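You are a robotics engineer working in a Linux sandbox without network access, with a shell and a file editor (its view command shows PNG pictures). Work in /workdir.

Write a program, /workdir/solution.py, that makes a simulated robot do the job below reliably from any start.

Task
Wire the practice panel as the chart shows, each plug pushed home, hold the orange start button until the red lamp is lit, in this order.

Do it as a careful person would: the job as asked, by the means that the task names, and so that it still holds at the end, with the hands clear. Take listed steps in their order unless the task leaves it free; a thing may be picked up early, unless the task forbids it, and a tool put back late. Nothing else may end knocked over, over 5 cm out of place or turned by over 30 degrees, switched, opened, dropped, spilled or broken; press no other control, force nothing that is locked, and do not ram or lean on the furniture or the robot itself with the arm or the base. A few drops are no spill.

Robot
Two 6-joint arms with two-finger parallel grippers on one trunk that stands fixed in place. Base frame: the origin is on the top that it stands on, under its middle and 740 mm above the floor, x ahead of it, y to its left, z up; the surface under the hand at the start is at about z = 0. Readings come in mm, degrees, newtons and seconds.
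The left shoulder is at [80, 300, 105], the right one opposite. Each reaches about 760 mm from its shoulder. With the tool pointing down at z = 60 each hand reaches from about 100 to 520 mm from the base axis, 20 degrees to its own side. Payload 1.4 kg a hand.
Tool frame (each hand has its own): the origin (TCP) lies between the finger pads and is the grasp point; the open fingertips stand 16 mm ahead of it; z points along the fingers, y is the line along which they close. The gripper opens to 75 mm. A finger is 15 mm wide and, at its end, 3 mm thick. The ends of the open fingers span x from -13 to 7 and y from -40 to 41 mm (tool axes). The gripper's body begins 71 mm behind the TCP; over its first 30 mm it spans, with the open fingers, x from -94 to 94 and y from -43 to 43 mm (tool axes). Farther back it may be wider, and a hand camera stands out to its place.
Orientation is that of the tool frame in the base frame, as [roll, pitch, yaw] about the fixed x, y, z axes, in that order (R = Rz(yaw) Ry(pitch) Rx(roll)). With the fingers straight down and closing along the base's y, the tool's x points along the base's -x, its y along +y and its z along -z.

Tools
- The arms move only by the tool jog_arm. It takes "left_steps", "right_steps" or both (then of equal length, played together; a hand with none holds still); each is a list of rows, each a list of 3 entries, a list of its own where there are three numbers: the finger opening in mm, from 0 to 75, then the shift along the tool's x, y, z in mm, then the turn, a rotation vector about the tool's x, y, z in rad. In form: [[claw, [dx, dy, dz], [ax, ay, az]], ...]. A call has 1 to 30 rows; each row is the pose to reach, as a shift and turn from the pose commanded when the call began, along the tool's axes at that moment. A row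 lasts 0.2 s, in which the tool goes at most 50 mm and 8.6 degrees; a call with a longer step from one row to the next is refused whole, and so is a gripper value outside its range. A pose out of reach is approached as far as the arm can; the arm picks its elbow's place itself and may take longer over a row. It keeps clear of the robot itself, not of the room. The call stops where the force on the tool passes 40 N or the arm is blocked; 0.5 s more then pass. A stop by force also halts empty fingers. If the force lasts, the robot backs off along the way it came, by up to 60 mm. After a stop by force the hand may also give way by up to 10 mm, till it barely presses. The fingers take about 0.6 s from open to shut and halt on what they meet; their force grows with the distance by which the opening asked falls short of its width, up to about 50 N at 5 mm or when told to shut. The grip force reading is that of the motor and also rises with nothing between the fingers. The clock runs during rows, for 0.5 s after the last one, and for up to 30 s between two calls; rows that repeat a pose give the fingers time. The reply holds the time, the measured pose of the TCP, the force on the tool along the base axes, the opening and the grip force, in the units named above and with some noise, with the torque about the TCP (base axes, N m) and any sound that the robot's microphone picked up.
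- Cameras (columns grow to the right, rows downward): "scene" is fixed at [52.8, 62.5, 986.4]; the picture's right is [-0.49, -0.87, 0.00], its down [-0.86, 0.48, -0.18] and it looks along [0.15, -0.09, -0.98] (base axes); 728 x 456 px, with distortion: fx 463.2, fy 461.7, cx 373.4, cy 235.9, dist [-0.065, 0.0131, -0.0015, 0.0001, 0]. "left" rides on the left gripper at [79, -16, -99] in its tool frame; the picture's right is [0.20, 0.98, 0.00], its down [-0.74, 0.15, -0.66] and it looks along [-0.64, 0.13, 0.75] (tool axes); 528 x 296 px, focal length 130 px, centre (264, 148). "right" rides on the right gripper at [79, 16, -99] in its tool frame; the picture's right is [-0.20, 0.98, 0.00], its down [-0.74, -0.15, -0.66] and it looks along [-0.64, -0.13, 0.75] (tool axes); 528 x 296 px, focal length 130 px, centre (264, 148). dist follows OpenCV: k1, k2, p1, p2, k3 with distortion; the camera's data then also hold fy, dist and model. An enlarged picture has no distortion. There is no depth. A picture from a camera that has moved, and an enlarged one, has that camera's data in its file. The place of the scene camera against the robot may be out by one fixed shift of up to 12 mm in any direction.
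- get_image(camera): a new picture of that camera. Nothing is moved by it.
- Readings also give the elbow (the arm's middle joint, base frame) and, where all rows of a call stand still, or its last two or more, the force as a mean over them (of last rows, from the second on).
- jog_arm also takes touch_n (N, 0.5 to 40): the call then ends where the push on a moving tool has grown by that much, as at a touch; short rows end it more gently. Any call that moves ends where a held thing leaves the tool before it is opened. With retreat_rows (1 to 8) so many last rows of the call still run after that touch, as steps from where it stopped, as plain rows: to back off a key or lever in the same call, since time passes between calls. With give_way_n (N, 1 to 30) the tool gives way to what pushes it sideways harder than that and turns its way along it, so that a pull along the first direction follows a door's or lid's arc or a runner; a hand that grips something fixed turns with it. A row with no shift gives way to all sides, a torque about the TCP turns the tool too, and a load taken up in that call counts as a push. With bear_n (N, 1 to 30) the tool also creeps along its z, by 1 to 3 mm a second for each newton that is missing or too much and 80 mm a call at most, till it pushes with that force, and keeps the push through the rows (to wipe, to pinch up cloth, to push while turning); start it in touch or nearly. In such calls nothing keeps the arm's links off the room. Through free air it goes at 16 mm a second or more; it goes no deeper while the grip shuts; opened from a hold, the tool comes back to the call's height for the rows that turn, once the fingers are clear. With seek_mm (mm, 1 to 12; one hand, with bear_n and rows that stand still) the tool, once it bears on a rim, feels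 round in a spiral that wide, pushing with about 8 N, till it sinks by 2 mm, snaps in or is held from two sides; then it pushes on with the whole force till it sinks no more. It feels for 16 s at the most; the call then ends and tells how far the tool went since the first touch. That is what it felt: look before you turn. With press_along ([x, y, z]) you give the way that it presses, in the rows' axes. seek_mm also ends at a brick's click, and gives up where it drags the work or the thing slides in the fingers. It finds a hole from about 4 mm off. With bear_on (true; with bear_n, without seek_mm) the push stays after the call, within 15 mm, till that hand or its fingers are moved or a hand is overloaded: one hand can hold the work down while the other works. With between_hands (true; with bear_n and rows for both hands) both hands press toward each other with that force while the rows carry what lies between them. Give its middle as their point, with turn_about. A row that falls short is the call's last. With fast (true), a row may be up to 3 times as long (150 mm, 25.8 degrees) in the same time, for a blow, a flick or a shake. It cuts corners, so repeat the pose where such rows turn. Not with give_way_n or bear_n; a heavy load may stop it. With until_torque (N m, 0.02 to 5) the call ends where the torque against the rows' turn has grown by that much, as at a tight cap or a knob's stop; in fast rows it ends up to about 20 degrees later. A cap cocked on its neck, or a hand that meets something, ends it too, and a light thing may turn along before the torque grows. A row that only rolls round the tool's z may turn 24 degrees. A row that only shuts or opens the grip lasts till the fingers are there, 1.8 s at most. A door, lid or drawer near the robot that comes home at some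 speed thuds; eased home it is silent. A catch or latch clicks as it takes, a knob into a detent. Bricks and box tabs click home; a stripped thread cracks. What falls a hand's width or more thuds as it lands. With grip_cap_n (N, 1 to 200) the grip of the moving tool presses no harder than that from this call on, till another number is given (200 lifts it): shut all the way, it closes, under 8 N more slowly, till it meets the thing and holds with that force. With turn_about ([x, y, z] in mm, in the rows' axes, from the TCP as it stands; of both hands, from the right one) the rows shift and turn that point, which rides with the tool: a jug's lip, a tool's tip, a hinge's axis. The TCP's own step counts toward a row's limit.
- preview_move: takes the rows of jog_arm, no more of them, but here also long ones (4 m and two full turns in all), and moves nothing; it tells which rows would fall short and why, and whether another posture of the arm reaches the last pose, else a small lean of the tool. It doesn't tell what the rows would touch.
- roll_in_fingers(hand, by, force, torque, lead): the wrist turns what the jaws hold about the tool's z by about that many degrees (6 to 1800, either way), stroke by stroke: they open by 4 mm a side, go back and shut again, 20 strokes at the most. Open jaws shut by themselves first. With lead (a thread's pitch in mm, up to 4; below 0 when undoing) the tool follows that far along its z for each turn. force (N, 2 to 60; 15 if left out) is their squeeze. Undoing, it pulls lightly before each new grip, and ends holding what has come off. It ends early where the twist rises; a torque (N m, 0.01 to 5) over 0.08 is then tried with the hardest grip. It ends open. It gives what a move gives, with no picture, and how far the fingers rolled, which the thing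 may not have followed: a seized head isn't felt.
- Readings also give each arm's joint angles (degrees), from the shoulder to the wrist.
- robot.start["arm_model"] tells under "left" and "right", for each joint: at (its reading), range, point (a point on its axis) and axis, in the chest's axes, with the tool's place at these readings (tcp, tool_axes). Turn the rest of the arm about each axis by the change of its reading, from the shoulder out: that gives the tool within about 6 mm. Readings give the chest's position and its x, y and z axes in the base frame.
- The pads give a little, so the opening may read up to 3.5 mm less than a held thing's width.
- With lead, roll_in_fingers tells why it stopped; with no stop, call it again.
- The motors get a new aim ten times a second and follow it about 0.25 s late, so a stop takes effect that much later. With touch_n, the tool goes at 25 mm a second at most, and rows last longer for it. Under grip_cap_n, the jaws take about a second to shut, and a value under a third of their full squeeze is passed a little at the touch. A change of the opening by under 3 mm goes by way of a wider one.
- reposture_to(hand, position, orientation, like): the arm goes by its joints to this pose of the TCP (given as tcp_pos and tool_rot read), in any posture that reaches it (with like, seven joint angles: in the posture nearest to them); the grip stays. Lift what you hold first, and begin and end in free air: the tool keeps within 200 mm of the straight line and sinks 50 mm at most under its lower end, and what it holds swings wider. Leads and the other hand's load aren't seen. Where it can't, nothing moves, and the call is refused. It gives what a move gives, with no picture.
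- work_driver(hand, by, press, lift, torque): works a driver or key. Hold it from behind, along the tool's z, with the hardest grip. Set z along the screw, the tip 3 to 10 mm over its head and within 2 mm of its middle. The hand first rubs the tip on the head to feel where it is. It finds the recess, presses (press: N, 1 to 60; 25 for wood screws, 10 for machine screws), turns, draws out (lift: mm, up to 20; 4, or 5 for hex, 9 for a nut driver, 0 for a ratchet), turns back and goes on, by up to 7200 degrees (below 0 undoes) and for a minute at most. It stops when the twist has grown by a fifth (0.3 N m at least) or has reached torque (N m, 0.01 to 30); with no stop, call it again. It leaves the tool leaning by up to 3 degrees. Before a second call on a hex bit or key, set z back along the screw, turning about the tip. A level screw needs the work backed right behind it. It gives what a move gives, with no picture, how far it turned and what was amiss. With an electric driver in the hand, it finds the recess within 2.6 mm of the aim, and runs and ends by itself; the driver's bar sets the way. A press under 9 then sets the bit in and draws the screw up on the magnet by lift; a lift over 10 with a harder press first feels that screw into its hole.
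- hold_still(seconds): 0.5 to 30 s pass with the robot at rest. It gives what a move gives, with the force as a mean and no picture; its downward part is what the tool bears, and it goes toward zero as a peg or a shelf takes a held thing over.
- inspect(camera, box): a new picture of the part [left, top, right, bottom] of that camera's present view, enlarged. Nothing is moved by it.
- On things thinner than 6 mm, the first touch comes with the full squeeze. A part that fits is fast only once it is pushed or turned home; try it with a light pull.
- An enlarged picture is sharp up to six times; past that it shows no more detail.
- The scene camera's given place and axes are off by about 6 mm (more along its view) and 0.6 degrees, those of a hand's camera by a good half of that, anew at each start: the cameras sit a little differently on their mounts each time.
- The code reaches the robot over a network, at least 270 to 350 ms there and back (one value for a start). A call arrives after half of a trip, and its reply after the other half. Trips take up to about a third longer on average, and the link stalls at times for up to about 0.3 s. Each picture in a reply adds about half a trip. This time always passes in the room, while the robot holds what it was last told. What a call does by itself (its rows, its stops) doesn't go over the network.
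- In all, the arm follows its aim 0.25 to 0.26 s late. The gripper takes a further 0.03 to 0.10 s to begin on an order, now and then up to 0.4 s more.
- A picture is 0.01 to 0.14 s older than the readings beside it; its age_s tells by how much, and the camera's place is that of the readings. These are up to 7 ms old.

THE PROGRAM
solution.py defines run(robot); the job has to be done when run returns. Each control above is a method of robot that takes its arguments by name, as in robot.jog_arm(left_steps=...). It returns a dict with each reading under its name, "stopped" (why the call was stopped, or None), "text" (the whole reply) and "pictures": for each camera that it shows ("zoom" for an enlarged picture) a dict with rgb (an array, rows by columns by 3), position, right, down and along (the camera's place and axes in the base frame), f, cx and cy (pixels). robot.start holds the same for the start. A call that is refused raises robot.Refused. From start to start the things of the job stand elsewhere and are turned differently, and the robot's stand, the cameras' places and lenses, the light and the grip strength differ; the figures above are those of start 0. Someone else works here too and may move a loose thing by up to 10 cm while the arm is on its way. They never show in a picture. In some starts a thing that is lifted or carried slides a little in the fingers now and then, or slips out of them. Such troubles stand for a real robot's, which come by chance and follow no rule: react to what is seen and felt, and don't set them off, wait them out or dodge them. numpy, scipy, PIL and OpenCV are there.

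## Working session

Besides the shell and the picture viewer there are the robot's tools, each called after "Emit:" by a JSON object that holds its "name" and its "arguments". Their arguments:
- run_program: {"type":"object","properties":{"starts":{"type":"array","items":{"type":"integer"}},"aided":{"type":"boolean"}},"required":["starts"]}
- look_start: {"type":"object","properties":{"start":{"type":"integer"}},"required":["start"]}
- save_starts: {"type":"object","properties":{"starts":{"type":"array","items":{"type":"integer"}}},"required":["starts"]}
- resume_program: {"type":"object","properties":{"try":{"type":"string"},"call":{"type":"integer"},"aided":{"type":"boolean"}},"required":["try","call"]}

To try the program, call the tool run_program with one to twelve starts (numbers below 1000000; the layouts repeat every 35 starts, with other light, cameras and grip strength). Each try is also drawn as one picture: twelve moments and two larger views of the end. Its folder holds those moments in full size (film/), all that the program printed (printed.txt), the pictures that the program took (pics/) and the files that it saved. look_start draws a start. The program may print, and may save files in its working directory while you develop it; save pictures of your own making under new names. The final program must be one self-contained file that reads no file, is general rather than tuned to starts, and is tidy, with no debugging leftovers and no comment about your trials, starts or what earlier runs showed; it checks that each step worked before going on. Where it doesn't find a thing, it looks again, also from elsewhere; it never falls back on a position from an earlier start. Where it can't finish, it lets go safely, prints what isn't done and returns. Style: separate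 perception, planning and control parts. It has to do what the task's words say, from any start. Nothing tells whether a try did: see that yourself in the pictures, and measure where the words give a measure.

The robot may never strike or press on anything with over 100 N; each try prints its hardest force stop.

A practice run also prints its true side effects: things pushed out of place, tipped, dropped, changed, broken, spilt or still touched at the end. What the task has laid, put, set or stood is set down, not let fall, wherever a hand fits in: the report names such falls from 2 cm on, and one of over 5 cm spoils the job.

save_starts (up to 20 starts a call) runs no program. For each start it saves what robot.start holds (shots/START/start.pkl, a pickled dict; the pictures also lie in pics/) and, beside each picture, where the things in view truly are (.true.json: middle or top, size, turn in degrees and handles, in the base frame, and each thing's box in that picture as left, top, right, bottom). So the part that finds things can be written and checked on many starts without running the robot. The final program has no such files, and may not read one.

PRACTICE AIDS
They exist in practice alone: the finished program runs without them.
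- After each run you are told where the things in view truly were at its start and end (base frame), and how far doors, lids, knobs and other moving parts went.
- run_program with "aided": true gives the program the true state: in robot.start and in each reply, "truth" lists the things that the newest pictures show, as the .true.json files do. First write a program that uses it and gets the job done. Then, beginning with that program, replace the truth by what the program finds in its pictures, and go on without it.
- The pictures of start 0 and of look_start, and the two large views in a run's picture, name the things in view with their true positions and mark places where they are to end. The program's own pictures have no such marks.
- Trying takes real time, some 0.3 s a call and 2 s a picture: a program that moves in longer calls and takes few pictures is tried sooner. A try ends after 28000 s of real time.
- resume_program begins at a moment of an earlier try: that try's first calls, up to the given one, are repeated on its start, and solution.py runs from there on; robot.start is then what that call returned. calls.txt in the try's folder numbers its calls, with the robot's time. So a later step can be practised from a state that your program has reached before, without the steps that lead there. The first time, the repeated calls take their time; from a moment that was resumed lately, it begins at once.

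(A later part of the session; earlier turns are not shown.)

```bash
cd /workdir && cat parts/i_job.py; cat dev/hooks.py; cat dev/x1.py; cat dev/mock.py
```

```text
# ======================================================================================================
# The job
# ======================================================================================================

SIDES = ('left', 'right')
SCENE_DOUBT, HAND_DOUBT = (0.7, 12.0), (4.0, 20.0)
SEARCH_SPOTS = np.array([(x, side * y, 0.0) for side in (1, -1) for x, y in
                         [(0, 70), (-20, 210), (-150, 90), (140, 130), (-170, 260), (-40, 380), (130, 330), (-170, 410)]])
MOST_SETBACKS = 18


@dataclass
class Step:
    """A plan for one plug: a worker takes it, and plugs it in or lays it where the plugger can take it."""
    cost: float
    failures: int
    worker: Worker
    plugger: Worker
    plug: np.ndarray
    grasp: Choice
    socket: str


class Job:
    def __init__(self, robot):
        self.rig, self.workers, self.wiring, self.lamp_lit = Rig(robot), [], None, False
        self.room = self.scene = None
        self.doubtful, self.sounds_heeded = set(), 0
        self.last_seen, self.failed_steps, self.setbacks = {}, [], []

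    # --- Getting to know the place ---

    def find_robot_pose(self):
        """The robot's pose in the panel's frame. If no camera finds the panel, the arms are drawn up."""
        for _ in range(4):
            for camera, doubt in zip(('scene', *SIDES), (SCENE_DOUBT, HAND_DOUBT, HAND_DOUBT)):
                picture = self.rig.picture(camera)
                place = find_panel(View(picture, camera_pose(picture), doubt))
                if place is not None:
                    return inv(place)
            for arm in (Arm(self.rig, name, IDENTITY) for name in SIDES):
                arm.move([arm.q + [0, -12, 0, 0, 0, 0]], 0.5)
        raise Setback('the panel was not found')

    def look_down(self, points):
        """An enlarged view from the scene camera."""
        return View(self.rig.picture('scene', self.scene, points), self.scene.pose, SCENE_DOUBT)

    def note_chart(self, view):
        place, wiring = read_chart(view)
        self.room.chart = place if self.room.chart is None else self.room.chart
        self.wiring = self.wiring or wiring

    def study_chart(self):
        """Read the chart with the scene camera, or else with the hands' cameras from several places."""
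        for attempt in range(3):
            if self.room.chart is None:
                sheet = cube(np.mean(CHART_ZONE, 0), np.ptp(CHART_ZONE, axis=0) / 2)
            else:
                sheet = apply(self.room.chart, [on_chart(x, y) for x in (-100, 100) for y in (-170, 170)])
            self.note_chart(self.look_down(sheet))
            for worker in self.workers:
                choices = worker.planner.outlooks(sheet.mean(0), [230.0, 290.0], 40, (55, 70, 85)) if self.wiring is None else []
                for choice in worker.planner.unlike(choices, 3)[attempt:attempt + 1]:
                    with suppress(Setback):
                        worker.travel(choice.tool, WIDE_OPEN)
                        self.note_chart(worker.arm.look(sheet))
                    worker.rest()
            if self.wiring:
                return
        raise Setback('the chart could not be read')

    def survey(self):
        robot_pose, picture = self.find_robot_pose(), self.rig.start['pictures']['scene']
        self.room, self.scene = Room(robot_pose[:3, 3]), View(picture, robot_pose @ camera_pose(picture), SCENE_DOUBT)
        locate_on_panel(self.scene)
        self.note_chart(self.scene)
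        left, right = (Arm(self.rig, name, robot_pose) for name in SIDES)
        self.workers = [Worker(self.room, left, right), Worker(self.room, right, left)]
        for worker, partner in zip(self.workers, self.workers[::-1]):
            worker.partner = partner
            worker.rest()
        for worker in self.workers:
            worker.calibrate()
            worker.rest()
        if self.wiring is None:
            self.study_chart()

    # --- Finding the loose plugs ---

    def loose_plugs(self, views, colour):
        plugs = []
        sightings = sum((find_lying_plugs(view, colour, unlikely_pixels(view, self.room)) for view in views), [])
        for sighting in sorted(sightings, key=lambda s: -s.worth):
            if all(length(sighting.middle - other.middle) > 10 for other in plugs):
                plugs.append(sighting)
        return [sighting.pose for sighting in plugs]

    def search_from_above(self):
        views = [self.look_down(cube(np.array([-20, y, 0]), [230, 250, 0])) for y in (200, -200)]
        found = {colour: self.loose_plugs(views, colour) for colour in self.open_leads()}
        self.last_seen.update({colour: plugs for colour, plugs in found.items() if plugs})
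        return found

    def search_spot(self, spot, colour):
        """Look at a spot with a hand's camera. On and beside the panel, where a plug may hang or lean, from several sides."""
        options = [(worker, worker.planner.outlooks(spot, [130.0, 180.0], 35)) for worker in self.workers]
        worker, choices = min(options, key=lambda option: option[1][0].cost if option[1] else np.inf)
        near_panel, choices, views = self.room.solid_distance(spot) < 100, worker.planner.unlike(choices, 3), []
        worker.partner.rest()
        for choice in choices if near_panel else choices[self.setbacks.count(colour) % max(len(choices), 1):][:1]:
            with suppress(Setback):
                worker.travel(choice.tool, WIDE_OPEN)
                views.append(worker.sight(cube(spot + 30 * UP, [110, 110, 30])))
        pairs = sorted(combinations(views, 2), key=lambda pair: abs(angle_between(pair[0].eye - spot, pair[1].eye - spot) - 55))
        for pair in pairs[:2]:
            sightings = find_plugs_in_space(pair, colour, self.room, spot)
            if sightings:
                return [sighting.pose for sighting in sightings]
        return self.loose_plugs(views, colour)

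    def search_by_hand(self, colour):
        """Look over the table with the hands' cameras, beginning near where the lead was last."""
        known = [plug[:3, 3] for plug in self.last_seen.get(colour, [])] + [top_of(socket) for socket in self.wiring[colour]]
        try:
            for spot in sorted(SEARCH_SPOTS, key=lambda spot: length(spot - known).min() + length(spot - known[0]) / 2):
                plugs = self.search_spot(spot, colour)
                if plugs:
                    self.last_seen[colour] = plugs
                    return plugs
            return []
        finally:
            self.clear_hands()

    # --- Wiring ---

    def open_sockets(self, colour):
        return [socket for socket in self.wiring[colour] if socket not in self.room.seated]

    def open_leads(self):
        """The leads that are still to be wired, from right to left: a finished lead's loop hangs over the sockets near it."""
        return sorted(filter(self.open_sockets, self.wiring), key=lambda c: np.mean([SOCKETS[s][1] for s in self.open_sockets(c)]))

    def anchor(self, colour):
        return next((top_of(socket) + BOOT_END * UP for socket in self.wiring[colour] if socket in self.room.seated), None)

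    def far_end(self, colour, plug, plugs):
        ends = [self.anchor(colour)] + [apply(other, [0, 0, -BOOT_END]) for other in plugs if other is not plug]
        return next((end for end in ends if end is not None), plug[:3, 3])

    def choose_step(self, colour, plugs, others):
        """The cheapest way to get one of the plugs into a socket. The nearer plug and the nearer socket come first."""
        steps = []
        reaches = {(plugger, socket): plugger.planner.insertions(held_plug(BEST_GRIP_ANGLE), socket, self.anchor(colour))[:1]
                   for plugger in self.workers for socket in self.open_sockets(colour)}
        for worker, plug in product(self.workers, plugs):
            failures = sum(who is worker and length(where - plug[:3, 3]) < 12 for who, where in self.failed_steps)
            grasps = worker.planner.grasps(plug, [other for other in others if length(other[:3, 3] - plug[:3, 3]) > 12])
            for (plugger, socket), insertions in reaches.items():
                if grasps and insertions:
                    far = length(np.mean(plugs, 0)[:3, 3] - top_of(socket)) / 10 + self.room.solid_distance(plug[:3, 3]) / 40
                    cost = grasps[0].cost + insertions[0].cost + far + 8 * failures + 12 * (plugger is not worker)
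                    steps.append(Step(cost, failures, worker, plugger, plug, grasps[0], socket))
        return min(steps, key=lambda step: step.cost, default=None)

    def hand_over(self, worker, taker, near, others=()):
        """Lay the held plug on the table where the taker can take it well."""
        def cost(berth):
            grasps = taker.planner.grasps(frame(berth.way, UP, np.r_[(berth.tool @ worker.held)[:2, 3], PLUG_RADIUS]))
            return berth.cost + (grasps[0].cost if grasps else 50)
        berths = worker.planner.berths(worker.held, near, others, worker.anchor)
        if not berths:
            raise Setback(f'there is no place to lay the {worker.colour} plug down')
        worker.lay_down(min(berths[:60:2], key=cost))

    def clear_hands(self, others=()):
        """Leave the hands empty and out of the way, whatever they were doing."""
        for worker in sorted(self.workers, key=lambda worker: not worker.watching):
            if worker.held is not None:
                with suppress(Setback):
                    self.hand_over(worker, worker, worker.arm.tool[:3, 3], others)
            if worker.arm.opening < RELEASE_OPENING:
                worker.let_go()
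            with suppress(Setback):
                worker.rest()

    def find_step(self, colour):
        """Find the lead's loose plugs and plan for one. Gives the step and the poses of all other loose plugs."""
        found = self.search_from_above()
        step = self.choose_step(colour, found[colour], sum(found.values(), []))
        if step is None or step.failures >= 2:
            found[colour] = self.search_by_hand(colour)
            step = self.choose_step(colour, found[colour], sum(found.values(), []))
        if step is None and found[colour]:
            raise Setback(f'no {colour} plug lies where a hand can take it')
        if step is None:
            self.doubtful.update(self.open_sockets(colour))
            raise Setback(f'no loose {colour} plug was found')
        worker = step.worker
        worker.colour, worker.anchor, worker.far_end = colour, self.anchor(colour), self.far_end(colour, step.plug, found[colour])
        return step, [other for other in sum(found.values(), []) if length(other[:3, 3] - step.plug[:3, 3]) > 12]

    def wire_one(self, colour):
        """Get one more plug of a lead into its socket, or at least to a better place."""
        step, others = self.find_step(colour)
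        try:
            step.worker.pick(step.plug, step.grasp)
            if step.plugger is not step.worker:
                self.hand_over(step.worker, step.plugger, top_of(step.socket), others)
            elif not step.worker.insert(step.socket):
                self.doubtful.add(step.socket)
        except Setback:
            self.failed_steps.append((step.worker, step.plug[:3, 3]))
            if step.worker.held is None and length(step.worker.arm.tool[:2, 3] - top_of(step.socket)[:2]) < 25:
                self.doubtful.add(step.socket)
            raise
        finally:
            self.clear_hands(others)

    def check_socket(self, socket):
        """See whether the right plug is home in a socket, and push it home if it stands out."""
        colour = next(colour for colour, pair in self.wiring.items() if socket in pair)
        self.room.seated.pop(socket, None)
        reaches = [(worker, worker.planner.insertions(held_plug(BEST_GRIP_ANGLE), socket)) for worker in self.workers]
        worker = min(reaches, key=lambda reach: reach[1][0].cost if reach[1] else np.inf)[0]
        worker.colour = colour
        try:
            rise = worker.examine(socket)
            if rise is not None and rise < HOME_TOLERANCE:
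                self.room.seated[socket] = colour
            elif rise is not None:
                self.lamp_lit = False
                if not worker.reseat(socket, rise):
                    raise Setback(f'the {colour} plug is not home in socket {socket}')
            self.doubtful.remove(socket)
        finally:
            self.clear_hands()

    def heed_sounds(self):
        """A plug that comes out of its socket pops."""
        if self.rig.heard('pop', self.sounds_heeded):
            self.doubtful.update(self.room.seated)
        self.sounds_heeded = len(self.rig.sounds)

    # --- Starting the circuit ---

    def start_circuit(self):
        presses = [(worker, press) for worker in self.workers for press in
                   worker.planner.unlike(worker.planner.presses(top_of('START'), top_of('RUN')), 2)]
        if not presses:
            raise Setback('no hand reaches the start button')
        worker, press = sorted(presses, key=lambda option: option[1].cost)[self.setbacks.count('button') % len(presses)]
        try:
            self.lamp_lit = worker.hold_start(press)
        finally:
            self.clear_hands()
        if not self.lamp_lit:
            self.doubtful.update(self.room.seated)
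            raise Setback('the red lamp did not light')

    # --- The whole ---

    def due_tasks(self):
        """What is to be done, by name. The button comes only when the wiring is whole."""
        tasks = {socket: partial(self.check_socket, socket) for socket in sorted(self.doubtful)}
        tasks.update({colour: partial(self.wire_one, colour) for colour in self.open_leads()
                      if not self.doubtful & set(self.open_sockets(colour))})
        self.lamp_lit &= not self.open_leads()
        return tasks if tasks or self.lamp_lit else {'button': self.start_circuit}

    def work(self):
        """Do one task after another, putting off those that keep failing, until all is done or too much has gone wrong."""
        for _ in range(60):
            self.heed_sounds()
            tasks = self.due_tasks()
            if not tasks or len(self.setbacks) >= MOST_SETBACKS:
                return
            name = min(tasks, key=lambda name: self.setbacks.count(name) // 3)
            try:
                tasks[name]()
            except Setback as setback:
                print(f'Setback: {setback}.')
                self.setbacks.append(name)

    def report(self):
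        if self.wiring is None:
            return 'Not done: nothing is wired and the start button was not pressed.'
        missing = [f'{colour} plug in {socket}' for colour in self.wiring for socket in self.wiring[colour]
                   if socket in self.doubtful or socket not in self.room.seated]
        missing += [] if self.lamp_lit else ['start button held until the red lamp is lit']
        return f"Not done: {', '.join(missing)}." if missing else 'Done: the panel is wired and the red lamp was lit.'


def run(robot):
    job = Job(robot)
    try:
        job.survey()
        job.work()
    except Setback as setback:
        print(f'Stopped: {setback}.')
    print(job.report())
# dev-only logging hooks
import pickle,time,sys
np.set_printoptions(precision=1,suppress=True,linewidth=200)
G={'n':0,'ws':[]}
class TimeUp(Exception): pass
def log(*a):
    rig=G.get('rig')
    with open('log.txt','a') as f: print('[%d %.0fs]'%(G['n'],rig.readings['time'] if rig else 0),*[('%.1f'%x if isinstance(x,(float,np.floating)) else x) for x in a],file=f)
def setup(job):
    G.update(job=job,rig=job.rig); t=job.rig.start.get('truth')
    if t:
        b=[x for x in t if x['name']=='orange start button']; l=[x for x in t if x['name']=='red run lamp']
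        if b and l:
            R=turn(UP,np.float64(l[0]['yaw']+90)); G['W']=inv(pose(R,np.array(b[0]['centre'])*[1,1,0]-R@[48,-25,0]))
def true_poses(c):
    out=[]
    for t in G['rig'].readings.get('truth') or []:
        if t['name']==c+' plug' and 'W' in G:
            a=np.radians(90-t.get('tilt',90)); d=heading(t['yaw']-90.)*np.cos(a)-np.sin(a)*UP; out.append(G['W']@frame(d,UP if a<1.4 else [0,1,0],np.array(t['centre'])+8*d))
    return out
def brief(p): return np.r_[apply(p,[0,0,-8.]),bearing(p[:3,2]),np.degrees(np.arcsin(-p[2,2]))].round().astype(int).tolist()
def true_plugs(c): return [brief(p) for p in true_poses(c)]
def record(kind,view,w,colour=None):
    room=G['job'].room
    d=dict(kind=kind,n=G['n'],f=view.f,centre=view.centre,pose=view.pose.copy(),doubt=view.doubt,seated=dict(room.seated),chart=room.chart,true={c:true_poses(c) for c in LEAD_COLOURS},colour=colour)
    if w is not None: d.update(arm=w.arm.name,q=w.arm.q,seat=w.arm.model.seat,held=w.held,tool=w.arm.tool,colour=w.colour,gap=w.arm.gap)
    d['rgb']=cv2.imencode('.jpg',view.rgb,[cv2.IMWRITE_JPEG_QUALITY,97,cv2.IMWRITE_JPEG_SAMPLING_FACTOR,cv2.IMWRITE_JPEG_SAMPLING_FACTOR_444])[1]
    with open('views.pkl','ab') as f: pickle.dump(d,f)
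def snapshot():
    job=G['job']; d={k:v for k,v in job.__dict__.items() if k not in('rig','workers','failed_steps')}
    d['workers']=[({k:v for k,v in w.__dict__.items() if k not in('room','arm','planner','partner')},dict(w.arm.model.__dict__,kinematics=None),w.arm.lead,w.arm.opening) for w in job.workers]
    d['room']=dict(job.room.__dict__); d['scene']=job.scene.pose; d['W']=G.get('W')
    with open('states.pkl','ab') as f: pickle.dump((G['n'],d),f)
_call=Rig.call
def call(self,control,**a):
    if self.readings['time']>G.get('cap',1e9): raise TimeUp()
    G['rig']=self; r=_call(self,control,**a); G['n']+=1
    extra=[l.replace('the commanded pose','cp')[:90] for l in r['text'].split('\n') if not l.startswith(('left_','right_','time','chest','stops so far')) and 'joints allow' not in l and control not in('inspect','get_image','hold_still')]
    if extra: log('  !',extra)
    return r
Rig.call=call
def worker_of(arm): return [w for w in G['job'].workers if w.arm is arm][0]
_look=Arm.look
def look(self,points=None):
    v=_look(self,points); f=sys._getframe(1); kind=f.f_code.co_name
    if kind!='sight': record(kind,v,worker_of(self))
    return v
Arm.look=look
_sight=Worker.sight
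def sight(self,points):
    v=_sight(self,points); f=sys._getframe(1)
    while f.f_code.co_name.startswith('<'): f=f.f_back
    kind=f.f_code.co_name+('_side' if self.watching else '')
    record(kind,v,self)
    if not v.located: log('  no panel',kind)
    return v
Worker.sight=sight
_look2=Arm.look_at_hand
def look_at_hand(self,points):
    v=_look2(self,points); record(sys._getframe(1).f_code.co_name,v,worker_of(self)); return v
Arm.look_at_hand=look_at_hand
def wrap(cls,name,after=None,before=None):
    f=getattr(cls,name)
    def g(self,*a,**k):
        if before: before(self,*a,**k)
        r=f(self,*a,**k)
        if after: after(self,r,*a,**k)
        return r
    g.__name__=name; setattr(cls,name,g)
def held_text(h): return 'ang %.1f back %.1f sunk %.1f'%(grip_angle(h),*grip_place(h))
_learn=ArmModel.learn
def learn(self,q,camera):
    d=change_between(self.tool(q),camera@inv(self.seat)); _learn(self,q,camera)
    if np.abs(d[3:]).max()>4 and len(self.sightings)>3: log('  learn',d)
ArmModel.learn=learn
wrap(Job,'__init__',lambda s,r,*a:setup(s))
wrap(Job,'survey',lambda s,r:[log('CAL',w.arm.name,len(w.arm.model.sightings),w.arm.model.errors,np.array(w.seats).tolist() if len(w.seats)!=2 else w.seats[0]) for w in s.workers])
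wrap(Job,'look_down',lambda s,r,*a:record('scene',r,None))
wrap(Job,'heed_sounds',before=lambda s:snapshot())
wrap(Job,'choose_step',lambda s,r,c,plugs,o:log('STEP',c,[brief(p) for p in plugs],'true',true_plugs(c),'->',r and (r.worker.arm.name,r.plugger.arm.name,r.socket,brief(r.plug)[:2],'cost %.1f grasp %.1f open %.0f angle %.0f'%(r.cost,r.grasp.cost,r.grasp.opening,grip_angle(inv(r.grasp.tool)@r.plug)))))
wrap(Job,'search_by_hand',before=lambda s,c:log('HANDSEARCH',c))
wrap(Job,'study_chart',before=lambda s:log('STUDY CHART'))
wrap(Job,'check_socket',before=lambda s,c:log('CHECK',c))
wrap(Worker,'examine',lambda s,r,*a:log('  examined',a,r,true_plugs(s.colour)))
wrap(Worker,'watch',lambda s,r,*a:log('  watch',s.watching,'eye',s.arm.camera[:3,3]-top_of(a[0]),'side %.2f'%abs(unit(s.arm.camera[:3,3]-top_of(a[0]))@s.partner.arm.tool[:3,1]),'holder az %.0f'%bearing(s.partner.arm.camera[:3,3]-top_of(a[0]))))
wrap(Worker,'grip',lambda s,r,*a:log('  grip',held_text(s.held),'at',s.arm.tool[:3,3]))
wrap(Worker,'reseat',lambda s,r,*a:log('RESEATED',a,r,true_plugs(s.colour)))
_fs=find_standing_plug
def find_standing_plug(*a):
    r=_fs(*a); log('  rise',r); return r
_fh=find_held_plug
def find_held_plug(views,*a):
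    r=_fh(views,*a); G['nv']=len(views); return r
wrap(Worker,'lay_down',lambda s,r,*a:log('LAID',s.arm.tool[:3,3],true_plugs(s.colour)))
wrap(Worker,'sight_lying',lambda s,r,*a:log('  lying',brief(r[0]),'others',len(r[1]),'true',true_plugs(s.colour)))
def after_held(s,r,*a):
    G['held']='None' if r is None else held_text(r.pose)+' y%.1f b%.2f p%.2f v%d'%(r.pose[1,3],r.body,r.pin,G['nv'])
    if not a: log('  held',G['held'],'gap',s.arm.gap)
wrap(Worker,'sight_held',after_held)
def after_socket(s,r,*a):
    est=s.arm.tool@s.held; c=apply(est,[0,0,-8.]); t=min(true_poses(s.colour),key=lambda p:length(p[:3,3]-c),default=None); tx=''
    if t is not None:
        ray=unit(c-s.arm.camera[:3,3]); tx='| err %s truelean %.0f'%(c-apply(t,[0,0,-8.]),angle_between(t[:3,2],-UP))
    log('  socket off',r,'lean',angle_between(est[:3,2],-UP),G['held'],tx)
wrap(Worker,'sight_socket',after_socket)
wrap(Worker,'pivot',lambda s,r,*a:log('pivoted',s.arm.tool[:3,3],true_plugs(s.colour)))
wrap(Worker,'insert',lambda s,r,*a:log('INSERTED',a[0],r,true_plugs(s.colour)))
wrap(Worker,'plug_in',lambda s,r,*a:r or log('PLUG_IN FAILED'))
wrap(Worker,'push_home',lambda s,r,*a:r or log('PUSH FAILED'))
_lit=is_lit
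def is_lit(a,b):
    r=_lit(a,b); log('LAMP',np.round(a,2).tolist(),np.round(b,2).tolist(),r); return r
_move=Arm.move
def move(self,waypoints,pace=1.0,pressing=False,**o):
    r=_move(self,waypoints,pace,pressing,**o)
    if pressing: log('  press: lead',self.tool[:3,3]-self.model.tool(self.unloaded)[:3,3],'at',self.tool[:3,3],'F',np.array(self.rig.readings[self.name+'_contact_force']),'T',np.round(self.rig.readings[self.name+'_torque'],2).tolist())
    return r
Arm.move=move
_init=Setback.__init__
def sinit(self,*a): _init(self,*a); log('  (raise)',*a)
Setback.__init__=sinit
exec(open('/workdir/dev/hooks.py').read())
_run=run
def run(robot):
    t=time.process_time(); w=time.time(); G['cap']=1500
    try: _run(robot)
    except TimeUp: print('dev time cap'); log('TIME CAP')
    log('cpu',time.process_time()-t,'wall',time.time()-w)
from u2 import *
import lib,traceback
WIRING={'red':['+24 V','FUSE 1'],'yellow':['FUSE 2','START 13'],'green':['RUN X1','START 14'],'blue':['RUN X2','0 V']}
class Robot:
    class Refused(Exception): pass
    def __init__(s,n):
        s.start=pickle.load(open('/workdir/shots/%d/start.pkl'%n,'rb')); s.r={k:v for k,v in s.start.items() if k.startswith(('left_','right_'))}; s.calls=0; s.rows=0
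        s.plugs={c:true_plugs(n,c) for c in LEAD_COLOURS}; s.snap=False
    def jog_arm(s,left_steps=None,right_steps=None,**k):
        name,rows=('left',left_steps) if left_steps else ('right',right_steps); s.calls+=1; s.rows+=len(rows)+3
        assert 1<=len(rows)<=30
        prev=IDENTITY
        for o,d,a in rows:
            T=pose(from_rotvec(np.degrees(a)),d); c=change_between(prev,T); prev=T
            assert length(c[3:])<=50 and length(c[:3])<=8.6,c
        T0=pose(Rotation.from_euler('xyz',s.r[name+'_tool_rot'],degrees=True).as_matrix(),s.r[name+'_tcp_pos']); T=T0@prev
        s.r[name+'_tcp_pos']=T[:3,3].tolist(); s.r[name+'_tool_rot']=Rotation.from_matrix(T[:3,:3]).as_euler('xyz',degrees=True).tolist(); s.r[name+'_finger_gap']=11.2 if o==0 else o
        t='heard: snap' if s.snap else ''; s.snap=False
        return dict(s.r,stopped=None,text=t)
    def hold_still(s,seconds): return dict(s.r,stopped=None,text='')
    def get_image(s,camera): return dict(text='',pictures={camera:s.start['pictures'][camera]})
    def inspect(s,camera,box): return dict(text='',pictures={'zoom':{k:v for k,v in s.start['pictures'][camera].items() if k!='dist'}})
R=None
def loc(v): v.located=True; return True
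lib.locate_on_panel=loc
lib.find_camera_seat=lambda v,g:v.pose
lib.find_lying_plugs=lambda v,c,i,e=None:[Sighting(p,1,1,1) for p in R.plugs[c]]
lib.find_held_plug=lambda v,c,b:Sighting(b,1,1)
lib.find_standing_plug=lambda *a:0.
lib.unlikely_pixels=lambda *a:None
lib.is_lit=lambda *a:True
lib.Arm.FRICTION=np.full(6,1e-6); 
def bear(a,goal,point,force,pace=0.12): return a.move([a.model.solve(goal)[0]],pace,pressing=True)
lib.Arm.bear=bear
lib.ArmModel.learn=lambda s,q,c:s.sightings.append(0)
def study(job): job.wiring=WIRING; print('  study')
lib.Job.study_chart=study
_grip=Worker.grip
def grip(w,a):
    P=R.plugs[w.colour]
    if P: P.pop(int(np.argmin([length(p[:3,3]-w.arm.tool[:3,3]) for p in P])))
    _grip(w,a); R.log.append('%s%s%.0f'%(w.colour[0].upper(),w.arm.name[0],grip_angle(w.held)))
Worker.grip=grip
_lay=Worker.lay_down
def lay(w,b): h=w.held; _lay(w,b); R.plugs[w.colour].append(frame(b.way,UP,np.r_[(b.tool@h)[:2,3],6])); R.log.append('lay%s'%b.tool[:2,3].round())
Worker.lay_down=lay
_piv=Worker.pivot
def piv(w,t): _piv(w,t); R.log.append('p%.0f@%s'%(grip_angle(w.held),'%d,%d'%tuple(w.arm.tool[:2,3])))
_watch=Worker.watch
def watch(w,s):
    _watch(w,s); e=w.arm.camera[:3,3]-top_of(s); R.log.append('[%s az%.0f %s]'%(s,bearing(w.partner.arm.camera[:3,3]-top_of(s)),'s%.1f d%.0f e%.0f'%(abs(unit(e)@w.partner.arm.tool[:3,1]),length(e),-dip(e)) if w.watching else 'NOWATCH'))
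Worker.watch=watch
Worker.pivot=piv
_glide=Arm.glide
def glide(a,goal,pace=.4,**o):
    if pace==0.1:
        f=sys._getframe(1); goal=shifted(f.f_locals['end'],-4*f.f_locals['way'])
    return _glide(a,goal,pace,**o)
Arm.glide=glide
_ph=Worker.push_home
def ph(w,s): R.snap=True; return _ph(w,s)
Worker.push_home=ph
if os.environ.get("HOOKS"): os.chdir("/tmp"); exec(open("/workdir/dev/hooks.py").read(),lib.__dict__)
for n in map(int,sys.argv[1:]):
    R=Robot(n); R.log=[]; t=time.time(); print('start',n)
    try: run(R)
    except Exception: traceback.print_exc()
    print('  ',' '.join(R.log),'| calls',R.calls,'%.0fs sim'%(R.rows*.2),'%.0fs'%(time.time()-t),flush=True)
```

```bash
cd /workdir && cat parts/e_plugs.py
```

```text
# ======================================================================================================
# Perception: plugs
# ======================================================================================================


def tint(view, colour):
    """How much each pixel looks like a lead's colour, or like the brass of a pin: about 0 to 1."""
    r, g, b = np.moveaxis(view.rgb.astype(np.float32), 2, 0)
    top = np.maximum(np.maximum(r, g), b) + 20
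    if colour == 'red':
        return np.clip((r - np.maximum(g, b) - 0.8 * np.abs(g - b)) / top / 0.55, 0, 1)
    if colour == 'yellow':
        return np.clip((np.minimum(r, g) - b - np.maximum(np.abs(r - g) - 0.15 * top, 0)) / top / 0.55, 0, 1)
    if colour == 'green':
        return np.clip(((g - r) / top - 0.15) / 0.4, 0, 1) * np.clip((g - b) / top / 0.12, 0, 1)
    if colour == 'blue':
        return np.clip((b - np.maximum(r, g)) / top / 0.4, 0, 1)
    return np.clip((r - b) / top / 0.4 + 0.3, 0, 1.5)


def stencil(along, across):
    return np.array([(z, w) for z in along for w in across], float)


# Points (along the plug, across it) on the parts of a plug and beside them.
STENCILS = {'body': stencil((-3, -9, -15, -21, -27), (-4, 0, 4)), 'boot': stencil((-37, -41), (0,)),
            'beside': stencil((-3, -11, -19, -27), (-9.5, 9.5)), 'neck': stencil((-41,), (-6, 6)),
            'front': stencil((5,), (-4.5, 4.5)), 'rim': stencil((2.5,), (-4, 4)), 'pin': stencil((8, 13), (0,)),
            'cable': stencil((-47, -52, -57), (-6, -4, -2, 0, 2, 4, 6)),
            'beyond': stencil((24, 28, 32), (-6, -4, -2, 0, 2, 4, 6))}


class Witness:
    """A view tinted for one lead. visible(points) tells which points nothing known hides from it."""

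    def __init__(self, view, colour, visible=lambda points: True):
        self.view, self.visible = view, visible
        self.lead, self.brass = tint(view, colour), tint(view, 'brass')

    def under(self, plugs, name, image):
        """The image under a stencil for a stack of plug poses."""
        origins, axes, points = plugs[:, None, :3, 3], plugs[:, None, :3, 2], STENCILS[name]
        across = unit(np.cross(axes, origins - self.view.eye))
        return self.view.sample(self.view.project(origins + points[:, :1] * axes + points[:, 1:] * across), image)

    def likeness(self, plugs):
        """How well each pose explains a whole plug: up to about 1."""
        body, beside, front, neck, boot, pin = (self.under(plugs, name, self.lead).mean(1)
                                                for name in ('body', 'beside', 'front', 'neck', 'boot', 'pin'))
        cable, beyond = (self.under(plugs, name, self.lead).reshape(len(plugs), 3, -1).max(2).mean(1)
                         for name in ('cable', 'beyond'))
        return 0.7 * (body - 0.7 * beside - 0.25 * front - 0.2 * neck) + body * (0.15 * (boot - pin + cable) - 0.1 * beyond)

    def front_likeness(self, plugs):
        """How well each pose explains the front of a plug and its pin."""
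        body, beside, front, rim = (self.under(plugs, name, self.lead)[:, :count].mean(1)
                                    for name, count in (('body', 6), ('beside', 4), ('front', 2), ('rim', 2)))
        pin = self.under(plugs, 'pin', self.brass).mean(1) - self.under(plugs, 'front', self.brass).mean(1)
        return body - 0.7 * beside - 0.4 * (front + rim) + 0.5 * pin

    def fill(self, points):
        """How much of the picture close around each point has the lead's colour."""
        right, down = self.view.pose[:3, :2].T
        pixels = self.view.project(points[:, None] + 3.5 * (CIRCLE[::2, :1] * right + CIRCLE[::2, 1:] * down))
        return (self.view.sample(pixels, self.lead) * self.view.shows(pixels)).mean(1)


def plug_outline(view, plug):
    """Points on the plug's silhouette (in its own frame), their pixels, outward normals and parts."""
    hulls = {}
    for name, corners in PLUG_PARTS.items():
        pixels = view.project(apply(plug, corners)).astype(np.float32)
        order = cv2.convexHull(pixels, returnPoints=False)[:, 0]
        hulls[name] = corners[order], pixels[order]
    found = []
    for name, (corners, pixels) in hulls.items():
        others = [hull[1] for other, hull in hulls.items() if other != name]
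        for a, b, p, q in zip(corners, np.roll(corners, -1, 0), pixels, np.roll(pixels, -1, 0)):
            normal = unit([q[1] - p[1], p[0] - q[0]])
            count = int(length(b - a) / 1.5 + 0.6) * (length(q - p) > 0.3)
            for share in (np.arange(count) + 0.5) / max(count, 1):
                pixel = p + share * (q - p)
                if all(cv2.pointPolygonTest(hull, tuple(map(float, pixel + normal)), True) < -1 for hull in others):
                    found.append((a + share * (b - a), normal, name))
    return tuple(map(np.array, zip(*found)))


class Trace:
    """The edges that a picture has within reach mm of a plug's outline."""

    def __init__(self, witness, plug, reach):
        view, scale = witness.view, witness.view.scale_at(plug[:3, 3])
        points, normals, names = plug_outline(view, plug)
        pixels = view.project(apply(plug, points))
        seen = view.shows(pixels, 3) & witness.visible(apply(plug, points))
        edges, heights, on_pin = pixels.copy(), np.zeros(len(pixels)), names == 'pin'
        for part, image in ((seen & ~on_pin, witness.lead), (seen & on_pin, witness.brass)):
            if part.any():
                edges[part], heights[part] = find_edges(view, -image, pixels[part], normals[part], np.ceil(1 + reach * scale))
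        good = heights > np.where(on_pin, 0.06, 0.12)
        if (good & on_pin).any():
            edges[good & on_pin] = centre_edges(view, edges[good & on_pin], normals[good & on_pin])
        self.view, self.noise = view, 0.35 + 0.1 * scale * reach
        self.counts = np.maximum([(seen & ~on_pin).sum(), (seen & on_pin).sum()], 8)
        self.points, self.normals, self.edges, self.on_pin = points[good], normals[good], edges[good], on_pin[good]

    def misses(self, plug, swell):
        """By how many standard deviations each edge is off. Blur may make the body swell a little."""
        across = ((self.view.project(apply(plug, self.points)) - self.edges) * self.normals).sum(1)
        return (across + swell * ~self.on_pin) / self.noise

    def shares(self, plug, swell):
        near = np.abs(self.misses(plug, swell)) < 2
        return np.array([(near & ~self.on_pin).sum(), (near & self.on_pin).sum()]) / self.counts


@dataclass
class Sighting:
    """A plug's pose, and the least shares of its body's and its pin's outline that the pictures bear out."""
    pose: np.ndarray
    body: float = 0.0
    pin: float = 0.0
    likeness: float = 0.0

    @property
    def middle(self):
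        return apply(self.pose, PLUG_MIDDLE)

    @property
    def worth(self):
        return self.body + self.likeness

    @property
    def front_worth(self):
        return self.body + 0.5 * self.pin


def fit_plug(witnesses, plug, doubts):
    """Sharpen a plug's pose on its outline. doubts(pose) gives what speaks against a pose, in standard deviations."""
    swells = np.zeros(len(witnesses))
    for reach in (3.0, 1.5, 0.8):
        traces, start = [Trace(witness, plug, reach) for witness in witnesses], plug
        if min(len(trace.points) for trace in traces) < 10:
            return Sighting(plug)

        def moved(c):
            return start @ pose(from_rotvec([c[0], c[1], 0]), c[2:5])

        def misfit(c):
            guess = moved(c)
            miss = np.concatenate([trace.misses(guess, swell) for trace, swell in zip(traces, c[5:])])
            return np.r_[0.6 * np.sign(miss) * np.sqrt(np.log1p(miss ** 2)), doubts(guess), c[5:] / 0.3]
        change = least_squares(misfit, np.r_[np.zeros(5), swells], max_nfev=15).x
        plug, swells = moved(change), change[5:]
    shares = np.min([trace.shares(plug, swell) for trace, swell in zip(traces, swells)], 0)
    return Sighting(plug, *shares, np.mean([witness.likeness(plug[None])[0] for witness in witnesses]))


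def likely_plugs(witnesses, middles, axes):
    """For each middle the direction in which it looks most like a plug, where it does at all."""
    options = []
    for part in np.array_split(middles, 1 + len(middles) * len(axes) // 6000) if len(middles) else []:
        plugs = frame(axes, UP, part[:, None] - PLUG_MIDDLE[2] * axes)
        scores = np.mean([witness.likeness(plugs.reshape(-1, 4, 4)) for witness in witnesses], 0).reshape(len(part), -1)
        options += [Sighting(row[score.argmax()], likeness=score.max()) for row, score in zip(plugs, scores) if score.max() > 0.4]
    return options


def distinct(view, sightings, apart):
    """The five surest sightings that lie apart in a picture."""
    kept = []
    for sighting in sorted(sightings, key=lambda s: -s.worth):
        if len(kept) < 5 and all(length(view.project(sighting.middle) - view.project(other.middle))
                                 > apart * view.scale_at(other.middle) for other in kept):
            kept.append(sighting)
    return kept


def unlikely_pixels(view, room):
    """Where the picture shows things that have a lead's colour but are no loose plug."""
    hulls = [apply(seated_plug(socket), PLUG_PARTS['body'] * [1.3, 1.3, 1]) for socket in room.seated]
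    hulls += [disc(top_of(name), ROUND_PARTS[name][2]) for name in ('JOG', 'START', 'RUN', 'READY')]
    if room.chart is not None:
        hulls.append(apply(room.chart, [up * CHART_SLOPE + [0, y, 0] for up in (15, 310) for y in (-210, 210)]))
    return reduce(np.logical_or, map(view.mask, hulls))


def find_lying_plugs(view, colour, ignored, expected=None):
    """Plugs that lie flat on the table or the panel, or as high and as steep as an expected one; the surest first."""
    witness, options = Witness(view, colour), []
    rows, columns = np.nonzero((witness.lead > 0.45) & ~ignored)
    pixels = np.stack([columns, rows], 1)[::1 + len(rows) // 20000]
    stances = [(PLUG_RADIUS, 0.0), (PANEL_TOP + PLUG_RADIUS, 0.0)]
    if expected is not None:
        stance = apply(expected, PLUG_MIDDLE)[2], np.clip(dip(expected[:3, 2]), -85, 85)
        stances += [stance] * bool((np.abs(np.subtract(stances, stance)) > [8, 12]).any(1).all())
    for kind, (level, slope) in enumerate(stances):
        middles = np.unique(np.round(view.on_level(pixels, level) / [2.5, 2.5, 1]), axis=0) * [2.5, 2.5, 1]
        outside = box_distance(middles[:, :2], -PANEL_HALF, PANEL_HALF)
        middles = middles[(outside > 0, outside < 0, outside < 150)[kind] & (box_distance(middles[:, :2], *WORK_ZONE) < 0)]
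        fill = witness.fill(middles)
        options += likely_plugs([witness], middles[np.argsort(-fill)[:min((fill > 0.5).sum(), 1500)]],
                                dipped(np.r_[0:360:10.0], slope))

    def fit(start):
        return fit_plug([witness], start.pose, lambda plug: [(apply(plug, PLUG_MIDDLE)[2] - start.middle[2]) / 2.5,
                                                             (dip(plug[:3, 2]) - dip(start.pose[:3, 2])) / 3])
    sure = 1.33 if expected is None else 1.15
    return [sighting for sighting in distinct(view, map(fit, distinct(view, options, 11)), 9) if sighting.worth > sure]


def find_plugs_in_space(views, colour, room, around):
    """Loose plugs in any attitude near a point, by two views of them; the surest first."""
    witnesses = [Witness(view, colour) for view in views]
    middles = np.stack(grid(*(np.r_[-120:121:3.0] + value for value in around[:2]), np.r_[6:125:3.0]), 1)
    for witness in witnesses:
        middles = middles[witness.view.sample(witness.view.project(middles), witness.lead) > 0.45]
    middles = middles[room.solid_distance(middles) > 3]
    fill = np.min([witness.fill(middles) for witness in witnesses], 0)
    axes = dipped(*grid(np.r_[0:360:15.0], [-35.0, -15, 0, 15, 35, 55, 70, 85]))
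    options = likely_plugs(witnesses, middles[np.argsort(-fill)[:min((fill > 0.5).sum(), 500)]], axes)
    fits = (fit_plug(witnesses, option.pose, lambda plug: []) for option in distinct(views[0], options, 6))
    return [sighting for sighting in distinct(views[0], fits, 12) if sighting.worth > 1.05]


def clear_of_fingers(eye, held, points):
    """Which points of a held plug an eye sees in front of the pads, where it is well lit (tool frame)."""
    clear = (points - PINCH) @ held[:3, 2] > 3
    for y in np.sign(eye[1]) * np.array([PLUG_RADIUS, PLUG_RADIUS + 3]):
        share = (y - eye[1]) / (points[:, 1] - eye[1])
        x, _, z = (eye + share[:, None] * (points - eye)).T
        clear &= ~((share < 1.08) & (x < 9) & (z < FINGER_TIP + 2))
    return clear


def find_held_plug(views, colour, before):
    """The plug between the fingers, for views posed in the tool's frame; or None.

    The pads keep it in the hand's middle plane. A view from the side shows all the rest. The hand's own camera
    sees that plane nearly edge-on, so with it alone the earlier grip angle is trusted unless another fits much better."""
    witnesses = [Witness(view, colour) for view in views]
    angle, sunk = grip_angle(before), grip_place(before)[1]
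    sideways = any(abs(unit(view.eye - PINCH)[1]) > 0.3 for view in views)
    plane = 0.5 if len(views) > 1 else 0.1

    def fit(start, spread):
        def doubts(held):
            return [(grip_place(held)[1] - sunk) / (10 if sideways else 2.5), (grip_angle(held) - grip_angle(start)) / spread,
                    (held[1, 3] - before[1, 3]) / plane, np.degrees(held[1, 2] - before[1, 2]) / (0.3 + 2 * plane)]
        for witness in witnesses:
            witness.visible = partial(clear_of_fingers, witness.view.eye, start)
        return fit_plug(witnesses, start, doubts)

    def likeliest(angles, sinkings):
        starts = held_plug(*grid(angles, np.r_[5:38:1.5], sinkings))
        return starts[sum(witness.front_likeness(starts) for witness in witnesses).argmax()]

    best = fit(before, 20 if sideways else 0.7)
    if sideways and best.front_worth < 1.1:
        others = [fit(likeliest(angle + np.r_[-span:span + 1:span / 6], np.r_[-8:13:2.0]), 20) for span in (12, 42)]
        best = max(best, *others, key=lambda s: s.front_worth - abs(grip_angle(s.pose) - angle) / 100)
    if not sideways and best.front_worth < 1.0:
        best = max(best, fit(likeliest([angle], [sunk]), 0.7), key=lambda s: s.front_worth)
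    if not sideways and best.front_worth < 0.8:
        turned = max((fit(likeliest([other], [sunk]), 6) for other in (5, 25, 45, 65, 85)), key=lambda s: s.front_worth)
        best = turned if turned.front_worth > max(best.front_worth + 0.3, 1.05) else best
    return best if best.front_worth > 0.6 else None


def find_standing_plug(view, colour, socket):
    """How far a plug stands out of a socket beyond home; None if none is seen in it."""
    lowest = SOCKET_TOP + (5 if ROUND_PARTS[socket][5] == colour else -3)
    witness, home = Witness(view, colour, lambda points: points[:, 2] > lowest), seated_plug(socket)

    def doubts(plug):
        return [*((plug[:2, 3] - home[:2, 3]) / 0.4), *(np.degrees(plug[:2, 2]) / 2)]
    best = max((fit_plug([witness], shifted(home, rise * UP), doubts) for rise in (0, 5, 10)), key=lambda s: s.worth)
    return best.pose[2, 3] - SOCKET_TOP if best.worth > 0.8 else None
```

```bash
cd /workdir && cat dev/x3.py; cat dev/t22.py | head -40; ls runs | tail -12; grep -h "far as" runs/024*/log.txt | sed 's/^\[[0-9]* [0-9]*s\]//' | cut -c1-220 | sed 's/[0-9]\+/N/g' | sort | uniq -c | sort -rn | head; head -c 3000 runs/025*/printed.txt
```

```text
import pickle,time
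np.set_printoptions(precision=1,suppress=True,linewidth=200)
def run(robot):
    job=Job(robot)
    rp=job.find_robot_pose(); job.room=Room(rp[:3,3]); job.room.chart=shifted(IDENTITY,[900,0,0])
    left,right=(Arm(job.rig,n,rp) for n in SIDES)
    ws=[Worker(job.room,left,right),Worker(job.room,right,left)]
    for w in ws: w.rest()
    w=ws[0]; arm=left
    rng=np.random.default_rng(1); out=[]
    home=pose(tilted(heading(np.float64(-150.)),np.float64(10.)),[160,160,120])
    w.travel(rp@home,27)
    n=0
    while n<500:
        p=np.r_[rng.uniform(-30,200),rng.uniform(-60,260),rng.uniform(17,150)]
        T=pose(tilted(heading(np.float64(rng.uniform(-180,180))),np.float64(rng.uniform(-24,35))),p)
        q,m=arm.kinematics.solve(T)
        if m<3: continue
        room=w.planner.own_room(q[None],hand_balls(27,arm.model.seat[1,3]))[0]
        if not -15<room<70: continue
        n+=1
        q0=arm.q; qs=np.linspace(q0,q,7)[1:]
        ch=inv(arm.kinematics.forward(q0))@arm.kinematics.forward(qs)
        rows=[[27, c[:3, 3].tolist(), np.radians(rotvec(c[:3, :3])).tolist()] for c in ch]
        try: t=robot.preview_move(left_steps=rows)['text']
        except robot.Refused as e: t='REF '+str(e)
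        out.append((qs,T,room,t))
        if n<12: print(p,room,t)
    pickle.dump(out,open('prev.pkl','wb'))
from u2 import *
import re,collections
D=pickle.load(open('/workdir/runs/025_start8/prev.pkl','rb'))
st=pickle.load(open('/workdir/shots/8/start.pkl','rb'))
k=Kinematics(st['arm_model']['left'],np.array(st['chest position']))
print(collections.Counter(re.sub(r'[\d\.]+','',t.split(':')[2].split(';')[0]) if 'short' in t else t[:30] for *_,t in D))
good=[];bad=[]
for qs,T,room,t in D:
    if 'every' in t: good+=list(qs[2:])
    elif 'would meet' in t:
        r=int(re.search(r'\(row (\d)',t).group(1)); sh=re.search(r'short by ([\d\.]+) mm and ([\d\.]+)',t); bad.append((qs[r-1],float(sh.group(1)),float(sh.group(2)),t.split('would meet')[1].split(';')[0])); good+=list(qs[2:r-1])
good=np.array(good); B=np.array([b[0] for b in bad])
balls=hand_balls(27,-16)
def feats(q):
    hand=apply(k.forward(q),balls[:,:3]); j=k.skeleton(q)
    ua=j[:, :1] + np.linspace(0, 0.8, 6)[:, None] * (j[:, 1:2] - j[:, :1])
    a=(length(hand[:, :, None] - ua[:, None]).min(2) - 42-balls[:,3]); b=length(hand[...,:2])-26-balls[:,3]; c=segment_distance(hand,k.foot,k.foot+90*UP)-50-balls[:,3]
    return hand,a,b,c
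if __name__=='__main__':
    print(k.foot,len(good),len(B))
    hand,a,b,c=feats(B)
    for i in np.argsort(-np.minimum(np.minimum(a,b),c).min(1))[:45]:
        print('ua %4.0f pole %4.0f foot %4.0f'%(a[i].min(),b[i].min(),c[i].min()),'tcp',k.forward(B[i])[:3,3].round(),'cam',hand[i,-1].round(),'heel',hand[i,24].round(),bad[i][1:],B[i].round())
    hand,a,b,c=feats(good)
    print([np.percentile(x.min(1),[0,1,5]) for x in (a,b,c)])
023_start15
023_start34
023_start8
024_start0
024_start11
024_start15
024_start2
024_start23
024_start30
024_start34
024_start8
025_start8
    288    ! ['right hand out of reach, approached as far as the arm can: row N (row N: the arm would mee']
     67    ! ['left hand out of reach, approached as far as the arm can: row N (row N: the arm would meet']
     16    ! ['right hand out of reach, approached as far as the arm can: row N (row N: the arm would mee', 'the right forearm leant on something, up to N N']
      8    ! ['left hand out of reach, approached as far as the arm can: row N (row N: joint N at its end']
      2    ! ['right hand out of reach, approached as far as the arm can: row N (row N: the arm would m']
      1    ! ['left hand out of reach, approached as far as the arm can: row N (row N: the arm would me']
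      1    ! ["left hand out of reach, approached as far as the arm can: row N (row N: the arm can't ta"]
[ 67.4 204.9  71.4] 10.92136084923095 left hand would fall short: row 4, 5, 6 (row 4: the arm would meet the robot's body; short by 4.0 mm and 9.0 degrees; no clear posture reaches the last pose from here)
[143.3 112.2  60.9] 36.3945606418293 every row is in reach
[ 88.7 -22.9  99.9] 16.05374998299608 every row is in reach
[181.  -47.3  87.3] 22.759386347106528 left hand would fall short: row 5, 6 (row 5: joint 6 at its end (1 is at the shoulder); short by 27.0 mm and 142.0 degrees; another posture of the arm reaches the last pose)
[  4.6  94.3 136. ] 19.83825163452571 left hand would fall short: row 5, 6 (row 5: joint 4 at its end (1 is at the shoulder); short by 19.0 mm and 160.0 degrees; another posture of the arm reaches the last pose)
[-24.4 155.5 139.2] 69.28496470186231 every row is in reach
[-15.6 204.2  38.9] 13.590491705379122 left hand would fall short: row 3, 4, 5, 6 (row 3: the arm would meet the robot's body; short by 5.0 mm and 7.0 degrees; another posture of the arm reaches the last pose)
[129.   -2.9  69.7] 10.674245538966595 every row is in reach
[120.4  78.  132.4] 49.53115665138006 every row is in reach
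[ 48.6 114.   43.1] 49.30648064521151 every row is in reach
[ 42.  124.5 146.2] 32.984368755669536 every row is in reach
```

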